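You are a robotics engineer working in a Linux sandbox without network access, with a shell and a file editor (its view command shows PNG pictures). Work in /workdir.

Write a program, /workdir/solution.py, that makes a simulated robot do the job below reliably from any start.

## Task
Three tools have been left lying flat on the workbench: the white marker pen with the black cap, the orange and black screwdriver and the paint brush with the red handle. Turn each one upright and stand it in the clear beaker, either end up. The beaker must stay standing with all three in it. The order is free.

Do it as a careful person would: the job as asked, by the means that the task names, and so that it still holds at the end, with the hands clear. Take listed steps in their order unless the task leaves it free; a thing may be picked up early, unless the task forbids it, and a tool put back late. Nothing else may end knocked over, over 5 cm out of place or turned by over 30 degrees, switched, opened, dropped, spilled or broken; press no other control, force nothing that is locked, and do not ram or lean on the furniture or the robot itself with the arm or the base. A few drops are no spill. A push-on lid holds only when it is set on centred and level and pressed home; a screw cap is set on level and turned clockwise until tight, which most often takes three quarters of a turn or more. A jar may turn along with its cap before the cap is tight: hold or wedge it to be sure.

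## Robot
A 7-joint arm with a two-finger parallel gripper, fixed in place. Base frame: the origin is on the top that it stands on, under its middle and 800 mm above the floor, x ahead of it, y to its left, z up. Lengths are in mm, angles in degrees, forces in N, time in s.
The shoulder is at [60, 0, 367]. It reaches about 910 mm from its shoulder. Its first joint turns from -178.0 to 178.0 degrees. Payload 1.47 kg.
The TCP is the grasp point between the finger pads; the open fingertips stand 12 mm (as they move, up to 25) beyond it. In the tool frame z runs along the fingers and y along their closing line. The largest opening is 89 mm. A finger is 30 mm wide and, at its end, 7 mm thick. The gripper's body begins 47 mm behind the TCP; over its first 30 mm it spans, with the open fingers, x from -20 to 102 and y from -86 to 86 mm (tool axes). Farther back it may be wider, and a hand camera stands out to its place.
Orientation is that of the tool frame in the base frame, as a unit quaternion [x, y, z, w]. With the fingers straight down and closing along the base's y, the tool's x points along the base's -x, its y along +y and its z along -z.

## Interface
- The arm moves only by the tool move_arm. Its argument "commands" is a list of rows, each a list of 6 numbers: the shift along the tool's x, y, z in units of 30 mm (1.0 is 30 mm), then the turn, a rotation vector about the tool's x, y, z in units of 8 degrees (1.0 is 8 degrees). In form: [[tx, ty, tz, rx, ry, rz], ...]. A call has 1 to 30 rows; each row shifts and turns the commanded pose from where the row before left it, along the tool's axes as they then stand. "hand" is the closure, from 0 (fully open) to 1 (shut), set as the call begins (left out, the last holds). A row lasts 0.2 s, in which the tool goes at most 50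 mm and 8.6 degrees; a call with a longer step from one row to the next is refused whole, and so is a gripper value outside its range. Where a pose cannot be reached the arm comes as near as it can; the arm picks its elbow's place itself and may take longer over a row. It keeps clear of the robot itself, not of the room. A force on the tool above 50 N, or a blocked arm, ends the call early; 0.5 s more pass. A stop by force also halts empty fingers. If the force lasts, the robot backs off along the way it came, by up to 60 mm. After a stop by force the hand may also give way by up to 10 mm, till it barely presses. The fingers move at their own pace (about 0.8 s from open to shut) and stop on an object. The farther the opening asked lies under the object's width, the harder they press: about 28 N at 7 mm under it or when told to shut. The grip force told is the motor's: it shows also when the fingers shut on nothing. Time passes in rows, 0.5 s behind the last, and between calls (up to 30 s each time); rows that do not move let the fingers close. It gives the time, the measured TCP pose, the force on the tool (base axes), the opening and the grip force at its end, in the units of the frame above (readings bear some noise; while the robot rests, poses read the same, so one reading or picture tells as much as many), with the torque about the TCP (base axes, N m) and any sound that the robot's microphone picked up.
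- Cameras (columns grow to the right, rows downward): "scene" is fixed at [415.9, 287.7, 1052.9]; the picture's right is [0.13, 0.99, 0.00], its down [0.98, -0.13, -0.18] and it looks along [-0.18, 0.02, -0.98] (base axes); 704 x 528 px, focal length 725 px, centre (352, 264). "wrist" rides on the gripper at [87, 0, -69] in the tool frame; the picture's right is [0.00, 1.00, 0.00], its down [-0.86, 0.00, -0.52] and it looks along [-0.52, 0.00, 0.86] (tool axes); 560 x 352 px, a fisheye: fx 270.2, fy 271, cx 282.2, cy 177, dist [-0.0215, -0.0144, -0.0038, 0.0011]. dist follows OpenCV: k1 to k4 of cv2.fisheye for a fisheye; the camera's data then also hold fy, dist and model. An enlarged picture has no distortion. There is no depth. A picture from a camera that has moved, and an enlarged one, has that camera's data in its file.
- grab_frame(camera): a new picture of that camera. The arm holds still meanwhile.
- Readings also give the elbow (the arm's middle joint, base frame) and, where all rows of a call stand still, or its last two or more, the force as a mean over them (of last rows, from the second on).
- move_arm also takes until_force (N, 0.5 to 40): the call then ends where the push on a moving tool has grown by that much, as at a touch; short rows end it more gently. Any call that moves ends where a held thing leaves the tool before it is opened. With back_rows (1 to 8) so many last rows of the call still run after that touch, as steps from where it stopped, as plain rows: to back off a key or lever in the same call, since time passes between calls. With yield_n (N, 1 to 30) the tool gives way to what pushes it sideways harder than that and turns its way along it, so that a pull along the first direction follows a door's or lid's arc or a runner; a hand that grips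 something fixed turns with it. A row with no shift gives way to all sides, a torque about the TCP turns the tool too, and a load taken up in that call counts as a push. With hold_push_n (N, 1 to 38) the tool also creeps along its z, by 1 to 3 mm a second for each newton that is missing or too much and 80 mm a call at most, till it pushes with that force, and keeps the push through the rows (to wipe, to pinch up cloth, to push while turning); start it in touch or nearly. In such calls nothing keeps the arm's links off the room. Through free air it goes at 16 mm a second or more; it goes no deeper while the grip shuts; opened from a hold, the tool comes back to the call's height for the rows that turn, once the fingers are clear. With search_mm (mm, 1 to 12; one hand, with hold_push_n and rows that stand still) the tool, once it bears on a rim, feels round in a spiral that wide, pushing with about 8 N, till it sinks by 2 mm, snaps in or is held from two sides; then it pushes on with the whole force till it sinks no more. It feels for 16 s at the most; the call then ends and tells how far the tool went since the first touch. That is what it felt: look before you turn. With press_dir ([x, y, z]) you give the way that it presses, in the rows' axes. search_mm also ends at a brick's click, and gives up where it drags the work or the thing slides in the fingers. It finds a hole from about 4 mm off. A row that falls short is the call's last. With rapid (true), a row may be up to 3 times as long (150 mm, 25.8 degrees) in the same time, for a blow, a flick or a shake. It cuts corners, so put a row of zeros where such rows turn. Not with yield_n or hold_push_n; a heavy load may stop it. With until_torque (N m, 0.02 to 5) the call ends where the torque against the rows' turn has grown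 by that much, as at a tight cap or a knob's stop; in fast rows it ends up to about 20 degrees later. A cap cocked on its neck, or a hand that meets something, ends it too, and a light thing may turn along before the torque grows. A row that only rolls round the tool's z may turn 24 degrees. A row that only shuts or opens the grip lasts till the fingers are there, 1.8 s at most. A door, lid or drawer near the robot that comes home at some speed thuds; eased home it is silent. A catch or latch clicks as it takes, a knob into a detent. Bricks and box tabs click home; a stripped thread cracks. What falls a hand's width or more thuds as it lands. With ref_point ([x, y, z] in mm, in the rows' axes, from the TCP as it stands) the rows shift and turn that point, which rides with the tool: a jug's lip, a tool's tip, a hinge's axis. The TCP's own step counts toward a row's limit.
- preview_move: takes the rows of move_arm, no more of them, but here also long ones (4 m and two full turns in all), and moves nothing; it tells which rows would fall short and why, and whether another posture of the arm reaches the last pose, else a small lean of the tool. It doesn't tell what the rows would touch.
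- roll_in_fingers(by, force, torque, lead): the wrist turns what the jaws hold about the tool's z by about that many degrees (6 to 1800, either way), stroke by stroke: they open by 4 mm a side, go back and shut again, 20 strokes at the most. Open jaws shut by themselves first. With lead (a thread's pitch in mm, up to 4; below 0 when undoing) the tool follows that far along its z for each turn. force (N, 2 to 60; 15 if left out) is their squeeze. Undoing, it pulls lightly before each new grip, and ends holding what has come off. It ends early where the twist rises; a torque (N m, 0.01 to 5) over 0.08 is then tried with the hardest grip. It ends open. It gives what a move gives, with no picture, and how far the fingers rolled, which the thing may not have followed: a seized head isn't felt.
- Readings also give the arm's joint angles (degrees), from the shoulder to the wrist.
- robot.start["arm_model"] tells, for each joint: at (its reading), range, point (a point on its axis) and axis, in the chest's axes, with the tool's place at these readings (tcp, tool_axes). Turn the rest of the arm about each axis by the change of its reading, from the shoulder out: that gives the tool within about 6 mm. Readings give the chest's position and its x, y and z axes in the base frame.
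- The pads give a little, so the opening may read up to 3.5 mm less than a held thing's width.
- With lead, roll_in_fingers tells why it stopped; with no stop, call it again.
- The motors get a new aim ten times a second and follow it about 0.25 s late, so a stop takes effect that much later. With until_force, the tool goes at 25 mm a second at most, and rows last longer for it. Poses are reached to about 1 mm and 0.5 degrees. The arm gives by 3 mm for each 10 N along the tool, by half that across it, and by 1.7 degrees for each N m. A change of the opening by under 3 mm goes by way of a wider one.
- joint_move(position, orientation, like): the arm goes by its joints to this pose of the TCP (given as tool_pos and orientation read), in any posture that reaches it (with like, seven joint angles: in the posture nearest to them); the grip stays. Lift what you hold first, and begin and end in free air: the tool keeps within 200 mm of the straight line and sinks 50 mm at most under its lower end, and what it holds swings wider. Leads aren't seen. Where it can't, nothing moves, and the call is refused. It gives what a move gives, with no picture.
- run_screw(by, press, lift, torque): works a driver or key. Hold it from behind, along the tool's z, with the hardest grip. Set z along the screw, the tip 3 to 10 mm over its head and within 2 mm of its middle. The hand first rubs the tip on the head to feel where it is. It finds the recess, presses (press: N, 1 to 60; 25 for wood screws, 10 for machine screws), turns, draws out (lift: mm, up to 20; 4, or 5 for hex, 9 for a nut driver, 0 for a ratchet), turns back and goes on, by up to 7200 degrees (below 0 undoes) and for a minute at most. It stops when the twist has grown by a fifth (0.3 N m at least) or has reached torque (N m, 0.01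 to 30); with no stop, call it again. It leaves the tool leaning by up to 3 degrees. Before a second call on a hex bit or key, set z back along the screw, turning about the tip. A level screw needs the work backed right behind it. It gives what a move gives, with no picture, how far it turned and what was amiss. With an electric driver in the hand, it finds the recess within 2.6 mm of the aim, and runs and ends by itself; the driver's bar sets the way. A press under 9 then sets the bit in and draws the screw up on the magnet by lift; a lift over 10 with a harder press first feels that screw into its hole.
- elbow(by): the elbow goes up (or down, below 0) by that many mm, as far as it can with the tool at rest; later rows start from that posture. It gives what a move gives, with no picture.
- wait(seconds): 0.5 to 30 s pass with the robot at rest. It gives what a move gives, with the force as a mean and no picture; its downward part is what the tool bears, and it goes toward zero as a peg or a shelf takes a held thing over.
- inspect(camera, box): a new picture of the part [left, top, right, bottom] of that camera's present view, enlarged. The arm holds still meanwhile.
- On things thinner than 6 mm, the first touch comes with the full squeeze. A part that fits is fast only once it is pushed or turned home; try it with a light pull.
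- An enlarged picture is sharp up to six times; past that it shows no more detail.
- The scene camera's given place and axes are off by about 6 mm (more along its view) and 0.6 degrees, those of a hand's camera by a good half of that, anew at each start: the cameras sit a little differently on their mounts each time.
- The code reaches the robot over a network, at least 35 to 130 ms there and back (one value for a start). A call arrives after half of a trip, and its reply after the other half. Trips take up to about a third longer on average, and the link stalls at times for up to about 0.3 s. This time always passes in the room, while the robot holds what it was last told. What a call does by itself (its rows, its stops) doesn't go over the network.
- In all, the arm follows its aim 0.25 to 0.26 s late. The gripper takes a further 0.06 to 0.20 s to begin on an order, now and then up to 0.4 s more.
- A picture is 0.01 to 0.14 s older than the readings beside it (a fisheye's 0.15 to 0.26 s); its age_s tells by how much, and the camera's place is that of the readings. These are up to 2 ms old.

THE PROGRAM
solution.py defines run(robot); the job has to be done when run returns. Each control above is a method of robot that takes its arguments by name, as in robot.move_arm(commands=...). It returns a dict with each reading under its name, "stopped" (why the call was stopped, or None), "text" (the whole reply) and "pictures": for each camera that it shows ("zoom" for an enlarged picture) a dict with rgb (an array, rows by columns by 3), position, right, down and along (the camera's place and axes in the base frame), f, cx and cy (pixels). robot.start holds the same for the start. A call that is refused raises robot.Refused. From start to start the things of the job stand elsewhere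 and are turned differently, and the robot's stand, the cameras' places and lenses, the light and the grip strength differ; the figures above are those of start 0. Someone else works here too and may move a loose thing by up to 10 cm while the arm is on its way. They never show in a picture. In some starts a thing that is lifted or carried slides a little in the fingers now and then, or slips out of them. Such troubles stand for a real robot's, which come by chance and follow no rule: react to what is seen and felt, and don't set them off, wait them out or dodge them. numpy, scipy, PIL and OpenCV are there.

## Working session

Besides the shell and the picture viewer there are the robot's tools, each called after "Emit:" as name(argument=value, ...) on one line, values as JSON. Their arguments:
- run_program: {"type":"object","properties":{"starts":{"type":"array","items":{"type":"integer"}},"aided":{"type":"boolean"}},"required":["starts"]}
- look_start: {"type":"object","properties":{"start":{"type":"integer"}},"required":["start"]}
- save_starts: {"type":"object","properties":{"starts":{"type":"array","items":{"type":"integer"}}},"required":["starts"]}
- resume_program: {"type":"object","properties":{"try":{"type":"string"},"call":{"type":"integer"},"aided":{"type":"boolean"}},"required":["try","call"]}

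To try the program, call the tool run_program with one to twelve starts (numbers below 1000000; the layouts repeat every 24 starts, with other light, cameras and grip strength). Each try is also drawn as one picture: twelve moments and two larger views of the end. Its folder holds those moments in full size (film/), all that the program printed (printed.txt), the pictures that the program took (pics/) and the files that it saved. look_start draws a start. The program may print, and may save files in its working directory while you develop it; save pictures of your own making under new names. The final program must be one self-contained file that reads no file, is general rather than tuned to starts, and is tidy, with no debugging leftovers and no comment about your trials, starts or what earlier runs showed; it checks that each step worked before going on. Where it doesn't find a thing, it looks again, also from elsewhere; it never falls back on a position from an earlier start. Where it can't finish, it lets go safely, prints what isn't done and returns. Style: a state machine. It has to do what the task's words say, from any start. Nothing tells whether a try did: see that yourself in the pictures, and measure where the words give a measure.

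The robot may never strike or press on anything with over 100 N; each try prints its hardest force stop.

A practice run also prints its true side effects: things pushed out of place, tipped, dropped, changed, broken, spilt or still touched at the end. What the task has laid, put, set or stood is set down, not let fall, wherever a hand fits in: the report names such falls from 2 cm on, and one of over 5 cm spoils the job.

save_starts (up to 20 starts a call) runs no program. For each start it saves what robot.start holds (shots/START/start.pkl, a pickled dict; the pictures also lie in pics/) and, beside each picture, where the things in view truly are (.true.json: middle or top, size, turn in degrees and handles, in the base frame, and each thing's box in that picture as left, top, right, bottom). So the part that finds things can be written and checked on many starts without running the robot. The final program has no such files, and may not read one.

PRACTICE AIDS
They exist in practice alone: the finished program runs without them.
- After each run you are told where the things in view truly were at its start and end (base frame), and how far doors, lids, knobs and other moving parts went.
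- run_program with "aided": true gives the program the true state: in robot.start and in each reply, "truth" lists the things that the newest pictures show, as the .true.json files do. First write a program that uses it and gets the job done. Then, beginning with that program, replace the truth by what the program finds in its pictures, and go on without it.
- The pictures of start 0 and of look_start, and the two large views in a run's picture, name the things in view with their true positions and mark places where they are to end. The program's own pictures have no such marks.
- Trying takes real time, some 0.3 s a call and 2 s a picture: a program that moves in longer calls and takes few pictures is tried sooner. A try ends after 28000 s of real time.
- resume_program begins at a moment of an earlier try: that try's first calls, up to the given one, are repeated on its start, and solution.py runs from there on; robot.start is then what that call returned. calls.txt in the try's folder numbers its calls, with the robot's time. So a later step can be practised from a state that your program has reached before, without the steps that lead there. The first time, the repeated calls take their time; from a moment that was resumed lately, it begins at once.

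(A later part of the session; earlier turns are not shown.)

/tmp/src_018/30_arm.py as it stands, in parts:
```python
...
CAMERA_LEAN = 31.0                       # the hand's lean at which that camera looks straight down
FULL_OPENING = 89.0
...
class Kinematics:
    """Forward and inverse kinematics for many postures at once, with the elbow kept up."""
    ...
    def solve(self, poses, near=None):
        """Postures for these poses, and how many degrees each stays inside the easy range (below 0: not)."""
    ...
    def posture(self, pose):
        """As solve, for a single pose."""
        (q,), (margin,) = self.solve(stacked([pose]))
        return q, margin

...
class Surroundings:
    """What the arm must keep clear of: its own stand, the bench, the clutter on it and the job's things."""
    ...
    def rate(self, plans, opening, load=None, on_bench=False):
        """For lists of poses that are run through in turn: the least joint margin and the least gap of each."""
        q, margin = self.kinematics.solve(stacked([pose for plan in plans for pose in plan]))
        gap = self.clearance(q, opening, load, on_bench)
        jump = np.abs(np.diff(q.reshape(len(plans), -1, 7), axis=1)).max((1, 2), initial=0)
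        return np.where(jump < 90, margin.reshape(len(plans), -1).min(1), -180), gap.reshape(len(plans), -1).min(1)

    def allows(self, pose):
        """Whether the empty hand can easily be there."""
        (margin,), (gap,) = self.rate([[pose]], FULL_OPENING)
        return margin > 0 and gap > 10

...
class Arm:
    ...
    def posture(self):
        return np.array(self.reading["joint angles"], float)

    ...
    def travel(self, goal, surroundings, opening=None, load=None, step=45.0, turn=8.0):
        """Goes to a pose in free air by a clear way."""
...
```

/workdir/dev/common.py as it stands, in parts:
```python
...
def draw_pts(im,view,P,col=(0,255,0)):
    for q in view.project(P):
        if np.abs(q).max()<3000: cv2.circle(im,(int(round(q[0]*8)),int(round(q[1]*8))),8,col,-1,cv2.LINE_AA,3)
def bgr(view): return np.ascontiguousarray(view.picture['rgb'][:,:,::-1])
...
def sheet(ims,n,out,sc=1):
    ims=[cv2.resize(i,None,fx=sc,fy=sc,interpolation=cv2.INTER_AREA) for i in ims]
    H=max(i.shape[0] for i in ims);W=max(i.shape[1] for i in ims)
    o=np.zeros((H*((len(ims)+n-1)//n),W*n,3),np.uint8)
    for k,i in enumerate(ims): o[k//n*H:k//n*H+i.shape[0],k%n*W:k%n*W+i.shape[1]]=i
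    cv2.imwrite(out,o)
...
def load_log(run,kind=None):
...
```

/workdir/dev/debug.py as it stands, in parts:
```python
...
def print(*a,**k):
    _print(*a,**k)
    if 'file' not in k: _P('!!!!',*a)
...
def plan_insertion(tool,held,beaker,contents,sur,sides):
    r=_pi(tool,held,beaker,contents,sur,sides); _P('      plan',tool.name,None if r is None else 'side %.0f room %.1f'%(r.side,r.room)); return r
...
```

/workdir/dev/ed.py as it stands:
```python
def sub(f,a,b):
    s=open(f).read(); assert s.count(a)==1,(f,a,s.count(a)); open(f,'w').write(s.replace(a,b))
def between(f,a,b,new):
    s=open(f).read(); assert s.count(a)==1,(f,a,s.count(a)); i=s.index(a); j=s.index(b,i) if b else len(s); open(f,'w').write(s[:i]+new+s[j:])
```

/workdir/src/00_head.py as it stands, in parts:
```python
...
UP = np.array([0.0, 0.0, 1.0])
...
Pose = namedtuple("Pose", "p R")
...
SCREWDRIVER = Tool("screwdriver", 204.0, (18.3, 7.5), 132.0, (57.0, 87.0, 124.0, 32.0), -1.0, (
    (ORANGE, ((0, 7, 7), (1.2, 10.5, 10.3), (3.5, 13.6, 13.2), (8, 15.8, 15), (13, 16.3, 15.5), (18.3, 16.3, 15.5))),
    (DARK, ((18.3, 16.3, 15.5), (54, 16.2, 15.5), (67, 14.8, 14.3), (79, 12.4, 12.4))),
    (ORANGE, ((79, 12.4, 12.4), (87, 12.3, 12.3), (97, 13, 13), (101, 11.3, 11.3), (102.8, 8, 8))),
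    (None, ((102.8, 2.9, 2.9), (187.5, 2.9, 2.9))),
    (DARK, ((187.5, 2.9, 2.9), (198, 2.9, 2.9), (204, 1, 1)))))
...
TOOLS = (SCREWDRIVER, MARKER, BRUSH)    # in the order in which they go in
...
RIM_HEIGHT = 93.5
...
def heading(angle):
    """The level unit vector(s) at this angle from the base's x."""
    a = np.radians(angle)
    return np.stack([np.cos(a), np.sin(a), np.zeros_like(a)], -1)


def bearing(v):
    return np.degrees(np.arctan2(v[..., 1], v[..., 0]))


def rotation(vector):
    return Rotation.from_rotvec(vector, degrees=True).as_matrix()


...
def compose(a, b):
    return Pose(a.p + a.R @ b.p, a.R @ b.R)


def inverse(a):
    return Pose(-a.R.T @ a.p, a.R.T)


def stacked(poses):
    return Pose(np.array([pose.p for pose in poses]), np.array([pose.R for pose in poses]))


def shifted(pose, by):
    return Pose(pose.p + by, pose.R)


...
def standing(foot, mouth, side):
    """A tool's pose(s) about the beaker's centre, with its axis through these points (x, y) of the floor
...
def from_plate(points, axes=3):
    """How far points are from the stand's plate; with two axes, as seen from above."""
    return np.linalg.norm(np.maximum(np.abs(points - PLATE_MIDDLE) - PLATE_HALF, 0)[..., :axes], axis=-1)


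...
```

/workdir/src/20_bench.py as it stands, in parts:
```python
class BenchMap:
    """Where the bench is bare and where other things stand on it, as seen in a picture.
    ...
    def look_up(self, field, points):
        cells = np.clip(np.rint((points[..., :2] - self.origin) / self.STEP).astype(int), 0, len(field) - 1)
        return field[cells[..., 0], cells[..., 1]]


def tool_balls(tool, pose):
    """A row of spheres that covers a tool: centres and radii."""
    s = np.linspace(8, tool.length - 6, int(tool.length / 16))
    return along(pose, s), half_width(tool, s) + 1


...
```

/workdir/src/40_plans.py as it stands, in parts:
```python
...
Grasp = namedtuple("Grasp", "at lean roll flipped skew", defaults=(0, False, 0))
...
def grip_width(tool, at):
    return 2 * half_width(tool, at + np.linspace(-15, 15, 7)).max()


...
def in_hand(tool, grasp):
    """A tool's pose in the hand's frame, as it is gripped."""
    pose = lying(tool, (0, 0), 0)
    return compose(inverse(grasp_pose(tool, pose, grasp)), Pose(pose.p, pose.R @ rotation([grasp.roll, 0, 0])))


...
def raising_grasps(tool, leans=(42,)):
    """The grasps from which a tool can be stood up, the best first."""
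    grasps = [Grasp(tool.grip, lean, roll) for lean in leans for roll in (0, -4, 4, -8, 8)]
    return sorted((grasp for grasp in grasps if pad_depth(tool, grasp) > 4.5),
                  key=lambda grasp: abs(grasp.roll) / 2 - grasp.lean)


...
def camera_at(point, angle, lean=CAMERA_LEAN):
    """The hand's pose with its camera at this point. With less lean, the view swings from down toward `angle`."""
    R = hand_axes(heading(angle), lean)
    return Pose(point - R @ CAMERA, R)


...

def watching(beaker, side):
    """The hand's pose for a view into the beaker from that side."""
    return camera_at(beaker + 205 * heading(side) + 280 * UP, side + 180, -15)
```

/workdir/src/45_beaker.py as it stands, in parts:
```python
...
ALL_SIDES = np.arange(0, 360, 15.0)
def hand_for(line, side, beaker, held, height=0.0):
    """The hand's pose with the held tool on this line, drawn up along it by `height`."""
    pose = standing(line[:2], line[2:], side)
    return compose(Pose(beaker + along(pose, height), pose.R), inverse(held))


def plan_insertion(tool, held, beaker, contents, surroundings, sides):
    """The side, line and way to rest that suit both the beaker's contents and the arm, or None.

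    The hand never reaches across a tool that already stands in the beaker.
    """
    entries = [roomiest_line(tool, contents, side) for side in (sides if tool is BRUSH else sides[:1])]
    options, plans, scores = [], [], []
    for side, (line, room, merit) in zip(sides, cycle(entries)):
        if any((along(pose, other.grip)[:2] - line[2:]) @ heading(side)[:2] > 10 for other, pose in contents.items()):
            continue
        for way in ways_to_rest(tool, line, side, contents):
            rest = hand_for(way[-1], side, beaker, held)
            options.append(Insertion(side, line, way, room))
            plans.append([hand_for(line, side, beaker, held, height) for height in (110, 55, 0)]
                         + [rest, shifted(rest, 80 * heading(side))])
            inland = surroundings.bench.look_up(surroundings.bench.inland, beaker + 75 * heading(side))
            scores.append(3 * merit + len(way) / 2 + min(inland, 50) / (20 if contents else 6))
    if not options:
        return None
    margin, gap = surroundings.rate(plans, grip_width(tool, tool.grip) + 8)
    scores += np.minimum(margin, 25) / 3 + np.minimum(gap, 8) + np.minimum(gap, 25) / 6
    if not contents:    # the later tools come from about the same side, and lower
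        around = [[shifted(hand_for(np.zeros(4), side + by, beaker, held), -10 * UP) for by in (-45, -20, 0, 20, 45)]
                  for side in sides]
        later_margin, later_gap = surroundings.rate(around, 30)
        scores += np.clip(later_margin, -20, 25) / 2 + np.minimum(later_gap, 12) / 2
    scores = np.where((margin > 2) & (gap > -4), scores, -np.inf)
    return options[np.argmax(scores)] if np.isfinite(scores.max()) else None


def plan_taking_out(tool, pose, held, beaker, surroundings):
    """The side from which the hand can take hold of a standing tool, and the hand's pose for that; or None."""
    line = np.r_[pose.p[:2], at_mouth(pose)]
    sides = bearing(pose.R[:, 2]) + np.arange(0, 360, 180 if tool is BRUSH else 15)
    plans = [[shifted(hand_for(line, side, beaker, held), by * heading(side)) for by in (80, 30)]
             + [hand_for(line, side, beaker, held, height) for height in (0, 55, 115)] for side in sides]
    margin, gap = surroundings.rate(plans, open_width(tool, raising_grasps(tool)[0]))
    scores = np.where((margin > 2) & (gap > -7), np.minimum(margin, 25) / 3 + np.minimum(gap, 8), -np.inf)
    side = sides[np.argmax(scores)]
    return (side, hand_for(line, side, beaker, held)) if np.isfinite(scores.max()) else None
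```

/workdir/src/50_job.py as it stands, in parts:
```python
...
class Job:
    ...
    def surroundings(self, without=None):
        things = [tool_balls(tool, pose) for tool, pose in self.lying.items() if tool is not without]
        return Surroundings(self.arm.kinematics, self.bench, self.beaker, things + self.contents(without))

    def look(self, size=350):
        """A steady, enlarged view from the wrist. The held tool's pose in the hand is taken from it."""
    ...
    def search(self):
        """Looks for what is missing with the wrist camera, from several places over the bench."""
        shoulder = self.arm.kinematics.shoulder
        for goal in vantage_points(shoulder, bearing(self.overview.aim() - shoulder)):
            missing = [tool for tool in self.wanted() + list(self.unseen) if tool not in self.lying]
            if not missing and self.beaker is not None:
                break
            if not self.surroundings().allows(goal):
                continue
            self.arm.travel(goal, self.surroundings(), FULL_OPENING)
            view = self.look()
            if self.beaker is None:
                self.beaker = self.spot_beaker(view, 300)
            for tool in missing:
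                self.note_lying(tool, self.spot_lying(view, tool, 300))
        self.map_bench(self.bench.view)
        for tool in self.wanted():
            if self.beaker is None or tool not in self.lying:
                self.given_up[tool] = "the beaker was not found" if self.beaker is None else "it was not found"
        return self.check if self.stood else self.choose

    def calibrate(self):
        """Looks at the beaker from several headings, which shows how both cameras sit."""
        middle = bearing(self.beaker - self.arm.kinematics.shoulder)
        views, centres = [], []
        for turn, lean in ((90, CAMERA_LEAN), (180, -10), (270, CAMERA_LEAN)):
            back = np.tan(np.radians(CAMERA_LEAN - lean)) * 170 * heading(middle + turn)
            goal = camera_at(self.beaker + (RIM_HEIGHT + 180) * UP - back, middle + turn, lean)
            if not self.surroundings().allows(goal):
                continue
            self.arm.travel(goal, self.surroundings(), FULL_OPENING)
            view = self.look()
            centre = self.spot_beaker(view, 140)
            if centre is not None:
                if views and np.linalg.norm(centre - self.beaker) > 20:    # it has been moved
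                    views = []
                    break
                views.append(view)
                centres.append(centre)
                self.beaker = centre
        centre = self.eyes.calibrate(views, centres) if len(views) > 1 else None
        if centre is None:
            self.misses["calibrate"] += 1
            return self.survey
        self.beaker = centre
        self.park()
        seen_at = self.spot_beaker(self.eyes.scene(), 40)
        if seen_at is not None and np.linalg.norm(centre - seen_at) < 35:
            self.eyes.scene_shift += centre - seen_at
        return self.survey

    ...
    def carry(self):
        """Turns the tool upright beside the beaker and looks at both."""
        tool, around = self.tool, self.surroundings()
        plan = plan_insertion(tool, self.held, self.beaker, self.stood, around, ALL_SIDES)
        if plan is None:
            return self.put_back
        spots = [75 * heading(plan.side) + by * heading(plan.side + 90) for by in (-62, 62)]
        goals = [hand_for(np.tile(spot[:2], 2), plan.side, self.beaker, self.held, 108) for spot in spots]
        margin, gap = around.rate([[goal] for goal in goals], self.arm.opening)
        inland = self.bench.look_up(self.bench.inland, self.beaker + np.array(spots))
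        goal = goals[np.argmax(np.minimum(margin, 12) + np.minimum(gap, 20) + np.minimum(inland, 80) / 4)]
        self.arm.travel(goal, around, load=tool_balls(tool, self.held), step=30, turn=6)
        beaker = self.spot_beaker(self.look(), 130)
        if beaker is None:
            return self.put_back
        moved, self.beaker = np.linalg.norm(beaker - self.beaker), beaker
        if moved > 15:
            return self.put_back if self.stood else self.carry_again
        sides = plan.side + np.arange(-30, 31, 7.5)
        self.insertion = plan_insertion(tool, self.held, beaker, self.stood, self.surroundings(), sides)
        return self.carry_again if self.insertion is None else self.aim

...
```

View /workdir/dev/t.png

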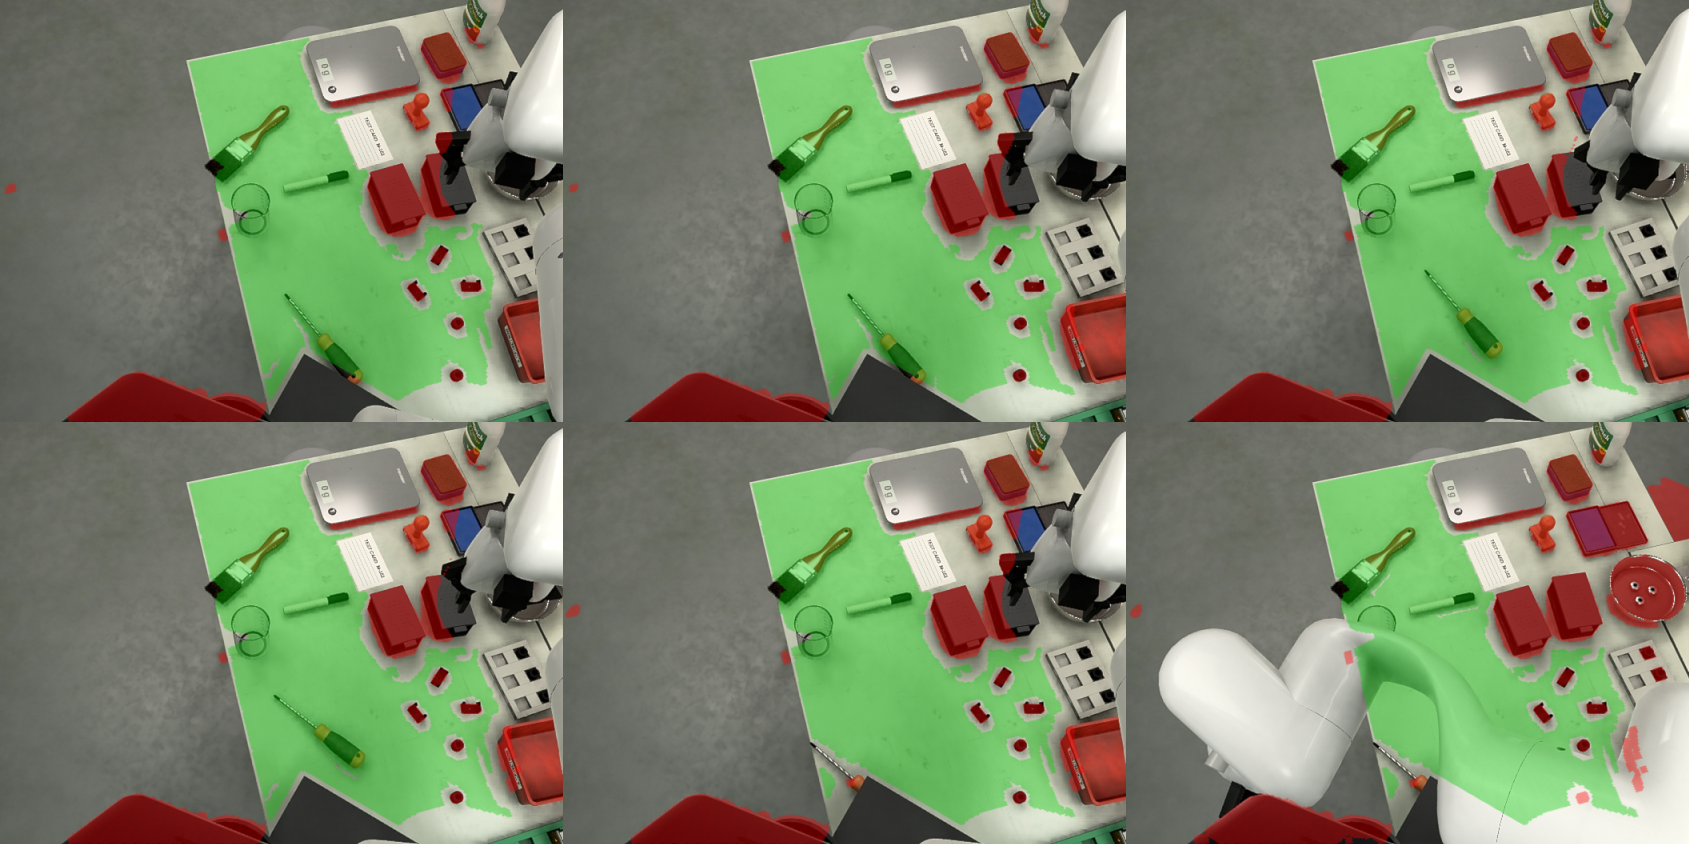

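```bash
cd /workdir && cat dev/t_moves.py; cat > dev/t_carry.py <<'E'
exec(open('/workdir/dev/common.py').read())
start=pickle.load(open('shots/0/start.pkl','rb')); K=Kinematics(start)
e=load_log('runs/020_start16','bench')[3]; M=BenchMap(e['views'][0],e['known'])
b=np.array([276.,364,0]); S=Surroundings(K,M,b,[]); T=SCREWDRIVER
for roll in (-4,0,4):
    held=in_hand(T,Grasp(132.,42,roll)); plan=plan_insertion(T,held,b,{},S,ALL_SIDES); print('roll',roll,'side',plan.side)
    for out,by in ((75,-62),(75,62),(45,0),(0,0),(30,-80),(30,80),(0,-85),(0,85),(100,0)):
        spot=out*heading(plan.side)+by*heading(plan.side+90); g=hand_for(np.tile(spot[:2],2),plan.side,b,held,108)
        q,m=K.posture(g); print('  ',out,by,round(m,1),q.round())
E
python dev/t_carry.py
```

```text
exec(open('/workdir/dev/common.py').read())
what=sys.argv[2]; rng=np.random.default_rng(2); ims=[]; tot=Counter()
for st in range(12):
    s=pickle.load(open(f'shots/{st}/start.pkl','rb')); T=json.load(open(f'shots/{st}/pics/000_scene.true.json'))['things']
    v=View(s['pictures']['scene']); K=Kinematics(s)
    b=np.array([a for a in T if a['name']=='lab beaker'][0]['centre'],float)*[1,1,0]
    b2=find_beaker(v,b,60)[0][0]; v.camera=shifted(v.camera,b-b2)
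    P={t:true_lying(t,T) for t in TOOLS}
    M=BenchMap(v.behind([K.body(np.array(s['joint angles'],float))]),[beaker_balls(b)]+[tool_balls(t,p) for t,p in P.items()])
    e=load_log(f'runs/013_start{48+st}','bench')[1]; v=e['views'][0]; M=BenchMap(v,e['known'])
    im=bgr(v).copy(); c0=Counter()
    if what=='tools':
      for tool in (BRUSH,):
        n=0; stood={SCREWDRIVER:standing(np.array([14.,0]),np.array([14.,0]),180.)}
        others=[tool_balls(t,shifted(p,b)) for t,p in stood.items()]+([tool_balls(BRUSH,P[BRUSH])] if tool is MARKER else [])
        S=Surroundings(K,M,b,others)
        for _ in range(400):
            if n>=int(sys.argv[1]): break
            pose=lying(tool,along(P[tool],tool.length/2)+rng.uniform(50,100)*heading(rng.uniform(0,360)),bearing(P[tool].R[:,0])+rng.uniform(-10,10)); c,r=tool_balls(tool,pose)
            if (np.linalg.norm((c-b)[:,:2],axis=1)-r-33).min()<0 or (M.look_up(M.to_clutter,c)-r).min()<0 or M.look_up(M.inland,c.mean(0))<25: continue
            if any((np.linalg.norm(c[:,None]-oc,axis=2)-r[:,None]-orr).min()<0 for oc,orr in others): continue
            n+=1; g,pl=plan_picking(tool,pose,S,[]) or (None,None); c0[tool.name,g is not None and (g.skew,g.at,pl is None)]+=1
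            if g is None: draw_tool(im,v,tool,pose,(0,0,255)); print(st,tool.name,along(pose,tool.length/2),bearing(pose.R[:,0]).round(),np.linalg.norm(along(pose,tool.length/2)-K.shoulder).round())
    else:
        n=0
        for _ in range(400):
            if n>=int(sys.argv[1]): break
            c=b+rng.uniform(60,100)*heading(rng.uniform(0,360))
            if M.look_up(M.to_clutter,c)<36 or M.look_up(M.inland,c)<30 or from_plate(c,2)<38: continue
            if any((np.linalg.norm((bc-c)[:,:2],axis=1)-br).min()<34 for bc,br in (tool_balls(t,p) for t,p in P.items())): continue
            n+=1; stood={}; res='ok'; middle=bearing(c-K.shoulder); S=Surroundings(K,M,c,[tool_balls(t,p) for t,p in P.items()])
            cal=sum(S.allows(camera_at(c+(RIM_HEIGHT+180)*UP-np.tan(np.radians(CAMERA_LEAN-lean))*170*heading(middle+turn),middle+turn,lean)) for turn,lean in ((90,CAMERA_LEAN),(180,-10),(270,CAMERA_LEAN)))
            if cal<2: res='cal'
            for i,tool in enumerate(TOOLS):
                S=Surroundings(K,M,c,[tool_balls(t,P[t]) for t in TOOLS[i+1:]]+[tool_balls(t,shifted(p,c)) for t,p in stood.items()])
                held=in_hand(tool,raising_grasps(tool)[0]); plan=plan_insertion(tool,held,c,stood,S,ALL_SIDES)
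                if plan is None or plan.room<tool.least_room: res='plan '+tool.name; break
                spots=[75*heading(plan.side)+by*heading(plan.side+90) for by in (-62,62)]
                goals=[hand_for(np.tile(sp[:2],2),plan.side,c,held,108) for sp in spots]
                m,g=S.rate([[x] for x in goals],grip_width(tool,tool.grip)); inland=M.look_up(M.inland,c+np.array(spots))
                k=np.argmax(np.minimum(m,12)+np.minimum(g,20)+np.minimum(inland,80)/4)
                if m[k]<-4 or g[k]<0: res='carry '+tool.name; break
                stood[tool]=standing(plan.way[-1][:2],plan.way[-1][2:],plan.side)
                S=Surroundings(K,M,c,[tool_balls(t,shifted(p,c)) for t,p in stood.items()])
                if sum(S.allows(watching(c,plan.side+t)) for t in (-40,40,-100,100,0,-70,70,180))<2: res='check'
            c0[res]+=1
            if res!='ok': print(st,c,res,cal)
            draw_pts(im,v,c+33*heading(np.arange(0,360,10.)),(0,160,0) if res=='ok' else (0,0,255))
    tot+=c0; ims.append(im)
print(tot); sheet(ims,4,f'dev/t_{what}.png',0.68)
roll -4 side 15.0
   75 -62 52.9 [ 36.  44.   0.  72.  17. 112.  20.]
   75 62 31.5 [ 45.  62.   0.  42.  27. 121.  34.]
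   45 0 55.5 [ 42.  43.   0.  73.  22. 109.  25.]
   0 0 61.6 [ 44.  35.   0.  88.  23. 103.  25.]
   30 -80 59.5 [ 36.  34.   0.  89.  17. 105.  18.]
   30 80 49.5 [ 48.  51.   0.  62.  27. 111.  33.]
   0 -85 62.9 [ 37.  28.   0.  98.  17. 102.  18.]
   0 85 55.4 [ 51.  45.   0.  72.  28. 106.  33.]
   100 0 36.1 [ 39.  59.   0.  46.  22. 121.  28.]
roll 0 side 15.0
   75 -62 53.0 [ 36.  44.   0.  72.  17. 112.  20.]
   75 62 32.6 [ 45.  61.   0.  43.  27. 120.  34.]
   45 0 55.7 [ 42.  43.   0.  74.  22. 109.  25.]
   0 0 61.7 [ 44.  35.   0.  88.  23. 103.  25.]
   30 -80 59.7 [ 36.  33.   0.  90.  17. 105.  18.]
   30 80 49.8 [ 49.  50.   0.  62.  27. 111.  33.]
   0 -85 63.0 [ 37.  28.   0.  99.  17. 102.  18.]
   0 85 55.6 [ 51.  44.   0.  72.  28. 106.  33.]
   100 0 37.0 [ 39.  59.   0.  47.  22. 121.  28.]
roll 4 side 15.0
   75 -62 52.9 [ 36.  44.   0.  72.  17. 112.  20.]
   75 62 31.5 [ 45.  62.   0.  42.  27. 121.  34.]
   45 0 55.5 [ 42.  43.   0.  73.  22. 109.  25.]
   0 0 61.6 [ 44.  35.   0.  88.  23. 103.  25.]
   30 -80 59.5 [ 36.  34.   0.  89.  17. 105.  18.]
   30 80 49.5 [ 48.  51.   0.  62.  27. 111.  33.]
   0 -85 62.9 [ 37.  28.   0.  98.  17. 102.  18.]
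   0 85 55.4 [ 51.  45.   0.  72.  28. 106.  33.]
   100 0 36.1 [ 39.  59.   0.  46.  22. 121.  28.]
```

```bash
cd /workdir && cat > dev/t_carry.py <<'E'
exec(open('/workdir/dev/common.py').read())
start=pickle.load(open('shots/0/start.pkl','rb')); K=Kinematics(start)
e=load_log('runs/020_start16','bench')[4]; M=BenchMap(e['views'][0],e['known'])
h=load_log('runs/020_start16','held')[0]; print(h['prior'][0],h['result'][0])
b=np.array([276.,364.1,0]); S=Surroundings(K,M,b,e['known'][1:3]); T=SCREWDRIVER
g0=Grasp(132.,42,-4); hand=compose(Pose(*h['gripped']),inverse(in_hand(T,g0))); held=compose(inverse(hand),Pose(*h['result']))
for held in (held,in_hand(T,g0)):
    plan=plan_insertion(T,held,b,{},S,ALL_SIDES); print('side',plan.side)
    for side in (plan.side,45):
      for out,by in ((75,-62),(75,62),(45,0),(0,0),(30,-80),(30,80),(0,-85),(0,85),(100,0)):
        spot=out*heading(side)+by*heading(side+90); g=hand_for(np.tile(spot[:2],2),side,b,held,108)
        q,m=K.posture(g); print('  ',side,out,by,round(m,1),q.round(),S.rate([[g]],6.)[1],M.look_up(M.inland,b+spot))
E
python dev/t_carry.py
```

```text
[163.21 258.77  98.3 ] [162.54 257.89  96.83]
side 45.0
   45.0 75 -62 -180.0 [ 48.  73.   0.  19.   3. 138.   5.] [143.93] 127.27922061357856
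   45.0 75 62 -180.0 [ 57.  79.   0.   8.  14. 141.  19.] [133.66] 3.0
   45.0 45 0 38.8 [ 53.  57.   0.  49.   8. 124.  10.] [133.42] 63.63961030678928
   45.0 0 0 51.1 [ 54.  43.   0.  73.   8. 114.   9.] [131.89] 65.79513659838392
   45.0 30 -80 46.2 [ 47.  49.   0.  63.   2. 119.   2.] [140.1] 144.2497833620557
   45.0 30 80 38.2 [ 60.  57.   0.  48.  14. 123.  17.] [139.87] -16.970562748477143
   45.0 0 -85 51.8 [ 47.  41.   0.  76.   1. 113.   2.] [138.37] 150.6286825275983
   45.0 0 85 49.2 [ 61.  48.   0.  65.  14. 116.  17.] [138.14] -21.213203435596427
   45.0 100 0 -180.0 [ 53.  79.   0.   8.   8. 141.  11.] [130.7] 63.63961030678928
   45 75 -62 -180.0 [ 48.  73.   0.  19.   3. 138.   5.] [143.93] 127.27922061357856
   45 75 62 -180.0 [ 57.  79.   0.   8.  14. 141.  19.] [133.66] 3.0
   45 45 0 38.8 [ 53.  57.   0.  49.   8. 124.  10.] [133.42] 63.63961030678928
   45 0 0 51.1 [ 54.  43.   0.  73.   8. 114.   9.] [131.89] 65.79513659838392
   45 30 -80 46.2 [ 47.  49.   0.  63.   2. 119.   2.] [140.1] 144.2497833620557
   45 30 80 38.2 [ 60.  57.   0.  48.  14. 123.  17.] [139.87] -16.970562748477143
   45 0 -85 51.8 [ 47.  41.   0.  76.   1. 113.   2.] [138.37] 150.6286825275983
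   45 0 85 49.2 [ 61.  48.   0.  65.  14. 116.  17.] [138.14] -21.213203435596427
   45 100 0 -180.0 [ 53.  79.   0.   8.   8. 141.  11.] [130.7] 63.63961030678928
side 15.0
   15.0 75 -62 52.9 [ 36.  44.   0.  72.  17. 112.  20.] [146.66] 154.8709139896837
   15.0 75 62 31.4 [ 45.  62.   0.  41.  27. 121.  34.] [146.66] 46.66904755831214
   15.0 45 0 55.5 [ 42.  43.   0.  73.  22. 109.  25.] [132.93] 87.0
   15.0 0 0 61.6 [ 44.  35.   0.  88.  23. 103.  25.] [131.4] 65.79513659838392
   15.0 30 -80 59.5 [ 36.  34.   0.  89.  17. 105.  18.] [139.48] 148.49242404917499
   15.0 30 80 49.4 [ 48.  51.   0.  62.  27. 111.  33.] [139.48] 8.485281374238571
   15.0 0 -85 62.9 [ 37.  28.   0.  98.  17. 102.  18.] [137.75] 136.02940858505562
   15.0 0 85 55.4 [ 51.  45.   0.  72.  28. 106.  33.] [137.75] -12.727922061357855
   15.0 100 0 36.0 [ 39.  59.   0.  46.  22. 121.  28.] [150.72] 114.55129855222071
   45 75 -62 -180.0 [ 48.  73.   0.  20.   4. 138.   5.] [142.4] 127.27922061357856
   45 75 62 -180.0 [ 57.  80.   0.   8.  14. 141.  19.] [132.45] 3.0
   45 45 0 37.1 [ 53.  58.   0.  47.   8. 125.  10.] [132.93] 63.63961030678928
   45 0 0 50.3 [ 54.  44.   0.  72.   8. 115.   9.] [131.4] 65.79513659838392
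   45 30 -80 45.3 [ 47.  50.   0.  61.   2. 120.   2.] [139.48] 144.2497833620557
   45 30 80 36.5 [ 60.  59.   0.  46.  14. 124.  18.] [139.48] -16.970562748477143
   45 0 -85 51.0 [ 47.  42.   0.  75.   1. 114.   2.] [137.75] 150.6286825275983
   45 0 85 48.4 [ 61.  49.   0.  64.  14. 117.  17.] [137.75] -21.213203435596427
   45 100 0 -180.0 [ 53.  80.   0.   8.   8. 142.  11.] [129.5] 63.63961030678928
```

```bash
cd /workdir && python - <<'E'
exec(open('dev/ed.py').read())
f='src/45_beaker.py'
sub(f,'''    scores += np.minimum(margin, 25) / 3 + np.minimum(gap, 8) + np.minimum(gap, 25) / 6
''','''    scores += np.minimum(margin, 25) / 3 + np.minimum(gap, 8) + np.minimum(gap, 25) / 6
    outside = [shifted(plan[0], 100 * heading(option.side)) for plan, option in zip(plans, options)]
    scores += 4 * (surroundings.kinematics.solve(stacked(outside))[1] > 0)    # the arm has some reach to spare
''')
sub(f,'''def plan_taking_out(''','''def plan_waiting(side, held, beaker, opening, surroundings):
    """The hand's pose with the held tool upright beside the beaker, where the wrist camera sees both."""
    spots = np.array([out * heading(side) + by * heading(side + 90)
                      for out, by in ((75, -62), (75, 62), (30, -85), (30, 85))])
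    goals = [hand_for(np.tile(spot[:2], 2), side, beaker, held, 108) for spot in spots]
    margin, gap = surroundings.rate([[goal] for goal in goals], opening)
    inland = surroundings.bench.look_up(surroundings.bench.inland, beaker + spots)
    return goals[np.argmax(np.minimum(margin, 12) + np.minimum(gap, 20) + np.minimum(inland, 80) / 4 - [0, 0, 15, 15])]


def plan_taking_out(''')
between('src/50_job.py','''        spots = [75 * heading(plan.side)''','''        self.arm.travel(goal, around, load''','''        goal = plan_waiting(plan.side, self.held, self.beaker, self.arm.opening, around)
''')
E
cat > dev/t_carry.py <<'E'
exec(open('/workdir/dev/common.py').read())
start=pickle.load(open('shots/0/start.pkl','rb')); K=Kinematics(start); rng=np.random.default_rng(int(sys.argv[2])); tot=Counter(); ims=[]
for run in ('013_start48','013_start49','020_start16','021_start1332'):
    e=load_log('runs/'+run,'bench')[2 if 'start16' in run else 1]; v=e['views'][0]; M=BenchMap(v,e['known']); im=bgr(v).copy(); n=0
    while n<int(sys.argv[1]):
        c=np.r_[rng.uniform((120,40),(660,640)),0]
        if M.look_up(M.to_clutter,c)<36 or M.look_up(M.inland,c)<30 or from_plate(c,2)<38 or M.look_up(M.room,c)<15: continue
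        n+=1; stood={}; res='ok'
        middle=bearing(c-K.shoulder); S=Surroundings(K,M,c,[])
        cal=sum(S.allows(camera_at(c+(RIM_HEIGHT+180)*UP-np.tan(np.radians(CAMERA_LEAN-lean))*170*heading(middle+turn),middle+turn,lean)) for turn,lean in ((90,CAMERA_LEAN),(180,-10),(270,CAMERA_LEAN)))
        if cal<2: res='cal'
        for tool in TOOLS:
            S=Surroundings(K,M,c,[tool_balls(t,shifted(p,c)) for t,p in stood.items()])
            g=raising_grasps(tool)[rng.integers(len(raising_grasps(tool)))]; held=in_hand(tool,g)
            R=rotation([0,rng.uniform(-6,1),0]); pin=np.array([g.at,0,0]); held=compose(held,Pose(pin-R@pin,R))
            plan=plan_insertion(tool,held,c,stood,S,ALL_SIDES)
            if plan is None or plan.room<tool.least_room: res='plan '+tool.name; break
            w=grip_width(tool,tool.grip); goal=plan_waiting(plan.side,held,c,w,S); (m,),(gp,)=S.rate([[goal]],w,tool_balls(tool,held))
            if m<-4 or gp<0: res='carry '+tool.name; break
            near=(compose(goal,held).p-c)@heading(plan.side)<50; tot['near']+=near
            plan=plan_insertion(tool,held,c,stood,S,plan.side+np.arange(-30,31,7.5))
            if plan is None: res='replan '+tool.name; break
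            on=hand_for(plan.line,plan.side,c,held,112); mid=shifted(on,45*heading(plan.side))
            way=[Pose(goal.p*(1-t)+mid.p*t,goal.R if t<.5 else mid.R) for t in (0,.25,.5,.75,1)]
            (m,),(gp,)=S.rate([way],w,tool_balls(tool,held))
            if m<-2 or gp<-3: res='aim '+tool.name+' %.0f %.0f near %d'%(m,gp,near); break
            stood[tool]=standing(plan.way[-1][:2],plan.way[-1][2:],plan.side)
            S=Surroundings(K,M,c,[tool_balls(t,shifted(p,c)) for t,p in stood.items()])
            if sum(S.allows(watching(c,plan.side+t)) for t in (-40,40,-100,100,0,-70,70,180))<2: res='check'
        tot[res]+=1
        if res!='ok': print(run,c.round(),res,np.linalg.norm(c-K.shoulder).round(),flush=True)
        draw_pts(im,v,c+33*heading(np.arange(0,360,10.)),(0,160,0) if res=='ok' else (0,0,255))
    ims.append(im)
print(tot); sheet(ims,2,'dev/t.png')
E
time python dev/t_carry.py 40 0
```

```text
013_start48 [559. 588.   0.] cal 771.0
013_start48 [658. 629.   0.] plan marker pen 868.0
013_start48 [570. 512.   0.] cal 723.0
013_start48 [514. 596.   0.] cal 750.0
013_start48 [645. 574.   0.] cal 820.0
013_start48 [586. 569.   0.] cal 775.0
013_start48 [537. 627.   0.] cal 788.0
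013_start48 [534. 589.   0.] cal 756.0
013_start48 [640. 521.   0.] cal 780.0
013_start48 [546. 520.   0.] cal 712.0
013_start48 [527. 588.   0.] cal 751.0
013_start48 [565. 578.   0.] cal 768.0
013_start48 [559. 638.   0.] cal 810.0
013_start49 [572. 507.   0.] cal 721.0
013_start49 [593. 605.   0.] cal 806.0
013_start49 [645. 579.   0.] cal 823.0
013_start49 [539. 538.   0.] cal 721.0
013_start49 [541. 561.   0.] cal 739.0
013_start49 [585. 574.   0.] cal 778.0
020_start16 [507. 587.   0.] cal 738.0
020_start16 [613. 505.   0.] cal 749.0
020_start16 [657. 555.   0.] cal 816.0
020_start16 [557. 584.   0.] cal 767.0
020_start16 [536. 605.   0.] cal 769.0
020_start16 [468. 585.   0.] cal 714.0
020_start16 [567. 553.   0.] cal 750.0
021_start1332 [622. 520.   0.] cal 766.0
021_start1332 [580. 530.   0.] cal 742.0
021_start1332 [494. 633.   0.] cal 767.0
021_start1332 [491. 629.   0.] cal 763.0
021_start1332 [546. 593.   0.] cal 767.0
021_start1332 [538. 552.   0.] cal 730.0
021_start1332 [591. 565.   0.] cal 775.0
021_start1332 [480. 580.   0.] cal 716.0
Counter({'ok': 126, 'cal': 33, 'plan marker pen': 1, 'near': np.int64(0)})
real	3m59.673s
user	3m58.015s
sys	0m0.495s
```

View /workdir/dev/t.png

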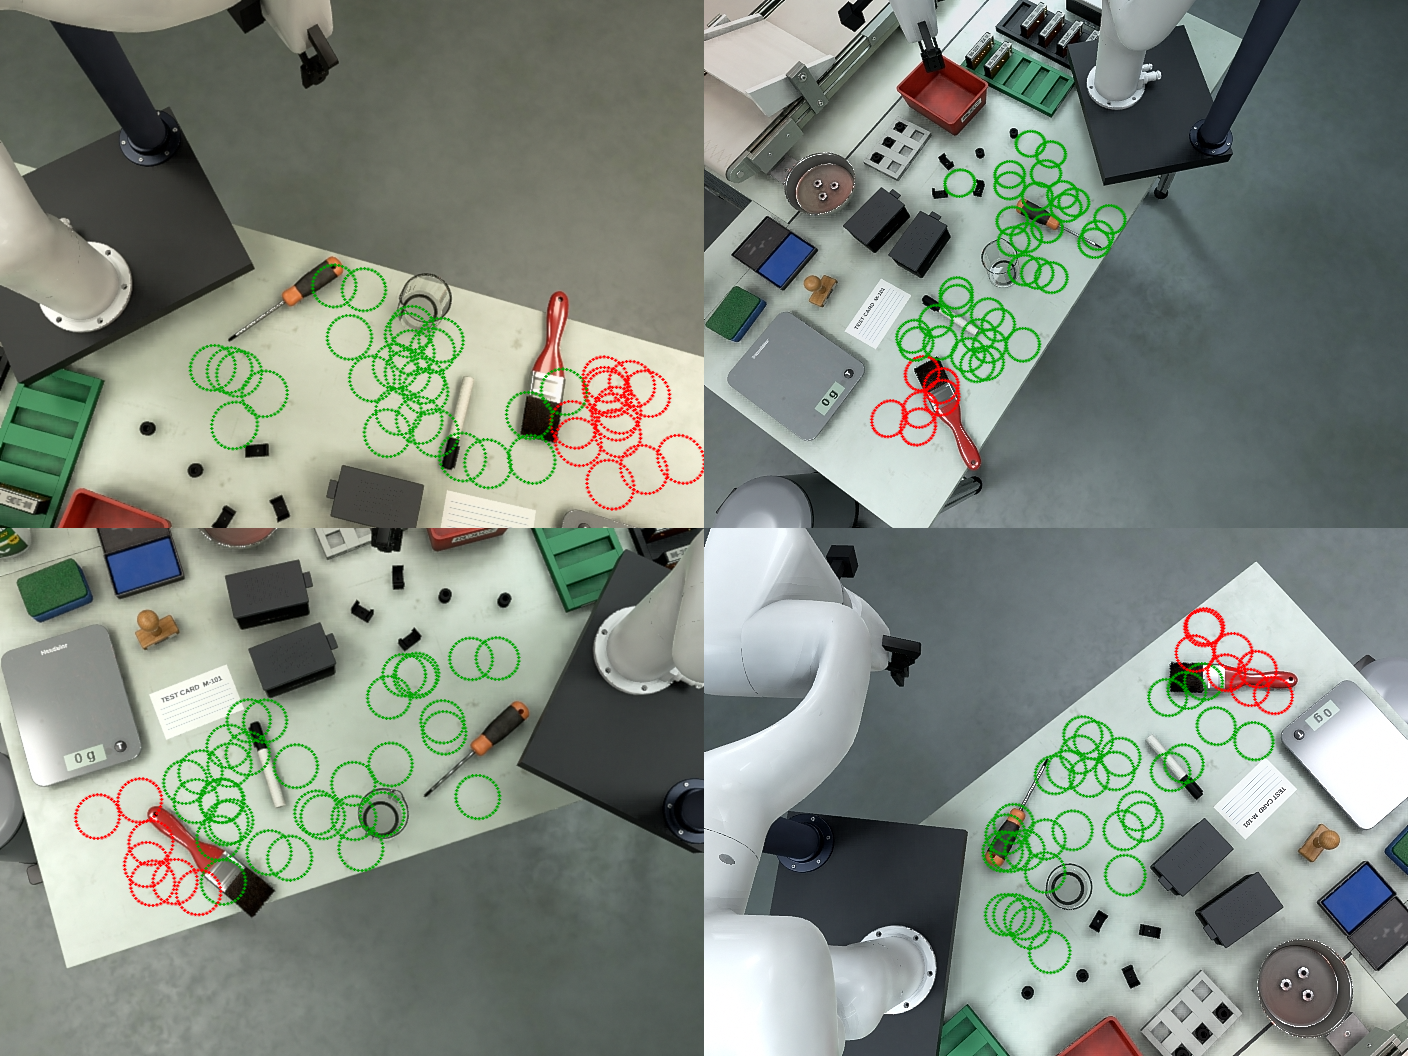

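```bash
cd /workdir && python - <<'E'
exec(open('dev/ed.py').read())
sub('src/40_plans.py','''def watching(''','''def calibration_points(beaker, surroundings):
    """The hand's poses for views of the beaker under three headings, drawn in toward the arm where need be."""
    middle, goals = bearing(beaker - surroundings.kinematics.shoulder), []
    for turn, lean in ((90, CAMERA_LEAN), (180, -10), (270, CAMERA_LEAN)):
        back = np.tan(np.radians(CAMERA_LEAN - lean)) * 170 * heading(middle + turn)
        goal = camera_at(beaker + (RIM_HEIGHT + 180) * UP - back, middle + turn, lean)
        nearer = [shifted(goal, -by * heading(middle)) for by in (0, 35, 70, 105)]
        goals += [pose for pose in nearer if surroundings.allows(pose)][:1]
    return goals


def watching(''')
between('src/50_job.py','''        middle = bearing(self.beaker - self.arm.kinematics.shoulder)
        views''','''            self.arm.travel(goal, self.surroundings(), FULL_OPENING)
            view = self.look()
            centre''','''        views, centres = [], []
        for goal in calibration_points(self.beaker, self.surroundings()):
''')
between('dev/t_carry.py','        cal=sum(','        if cal<2',"        cal=len(calibration_points(c,S))\n")
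sub('dev/t_carry.py','c=np.r_[rng.uniform((120,40),(660,640)),0]','c=np.r_[rng.uniform((120,40),(660,640)) if len(sys.argv)<4 else rng.uniform((480,350),(660,600)),0]')
E
sed -n '/def calibrate(self):/,/# -------- states: picking/p' src/50_job.py; time python dev/t_carry.py 12 1 far
```

```text
    def calibrate(self):
        """Looks at the beaker from several headings, which shows how both cameras sit."""
        views, centres = [], []
        for goal in calibration_points(self.beaker, self.surroundings()):
            self.arm.travel(goal, self.surroundings(), FULL_OPENING)
            view = self.look()
            centre = self.spot_beaker(view, 140)
            if centre is not None:
                if views and np.linalg.norm(centre - self.beaker) > 20:    # it has been moved
                    views = []
                    break
                views.append(view)
                centres.append(centre)
                self.beaker = centre
        centre = self.eyes.calibrate(views, centres) if len(views) > 1 else None
        if centre is None:
            self.misses["calibrate"] += 1
            return self.survey
        self.beaker = centre
        self.park()
        seen_at = self.spot_beaker(self.eyes.scene(), 40)
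        if seen_at is not None and np.linalg.norm(centre - seen_at) < 35:
            self.eyes.scene_shift += centre - seen_at
        return self.survey

    # -------- states: picking up
Counter({'ok': 48, 'near': np.int64(0)})
real	1m17.046s
user	1m16.847s
sys	0m0.356s
```

```bash
cd /workdir; ls; cat dev/mk.sh; wc -l src/*.py
```

```text
dev
pics
runs
shots
solution.py
src
start0
cd /workdir; cat src/*.py dev/debug.py > solution.py; python -c "import solution"
  156 src/00_head.py
  375 src/10_vision.py
   43 src/15_eyes.py
   65 src/20_bench.py
  288 src/30_arm.py
  207 src/40_plans.py
  125 src/45_beaker.py
  500 src/50_job.py
 1759 total
```

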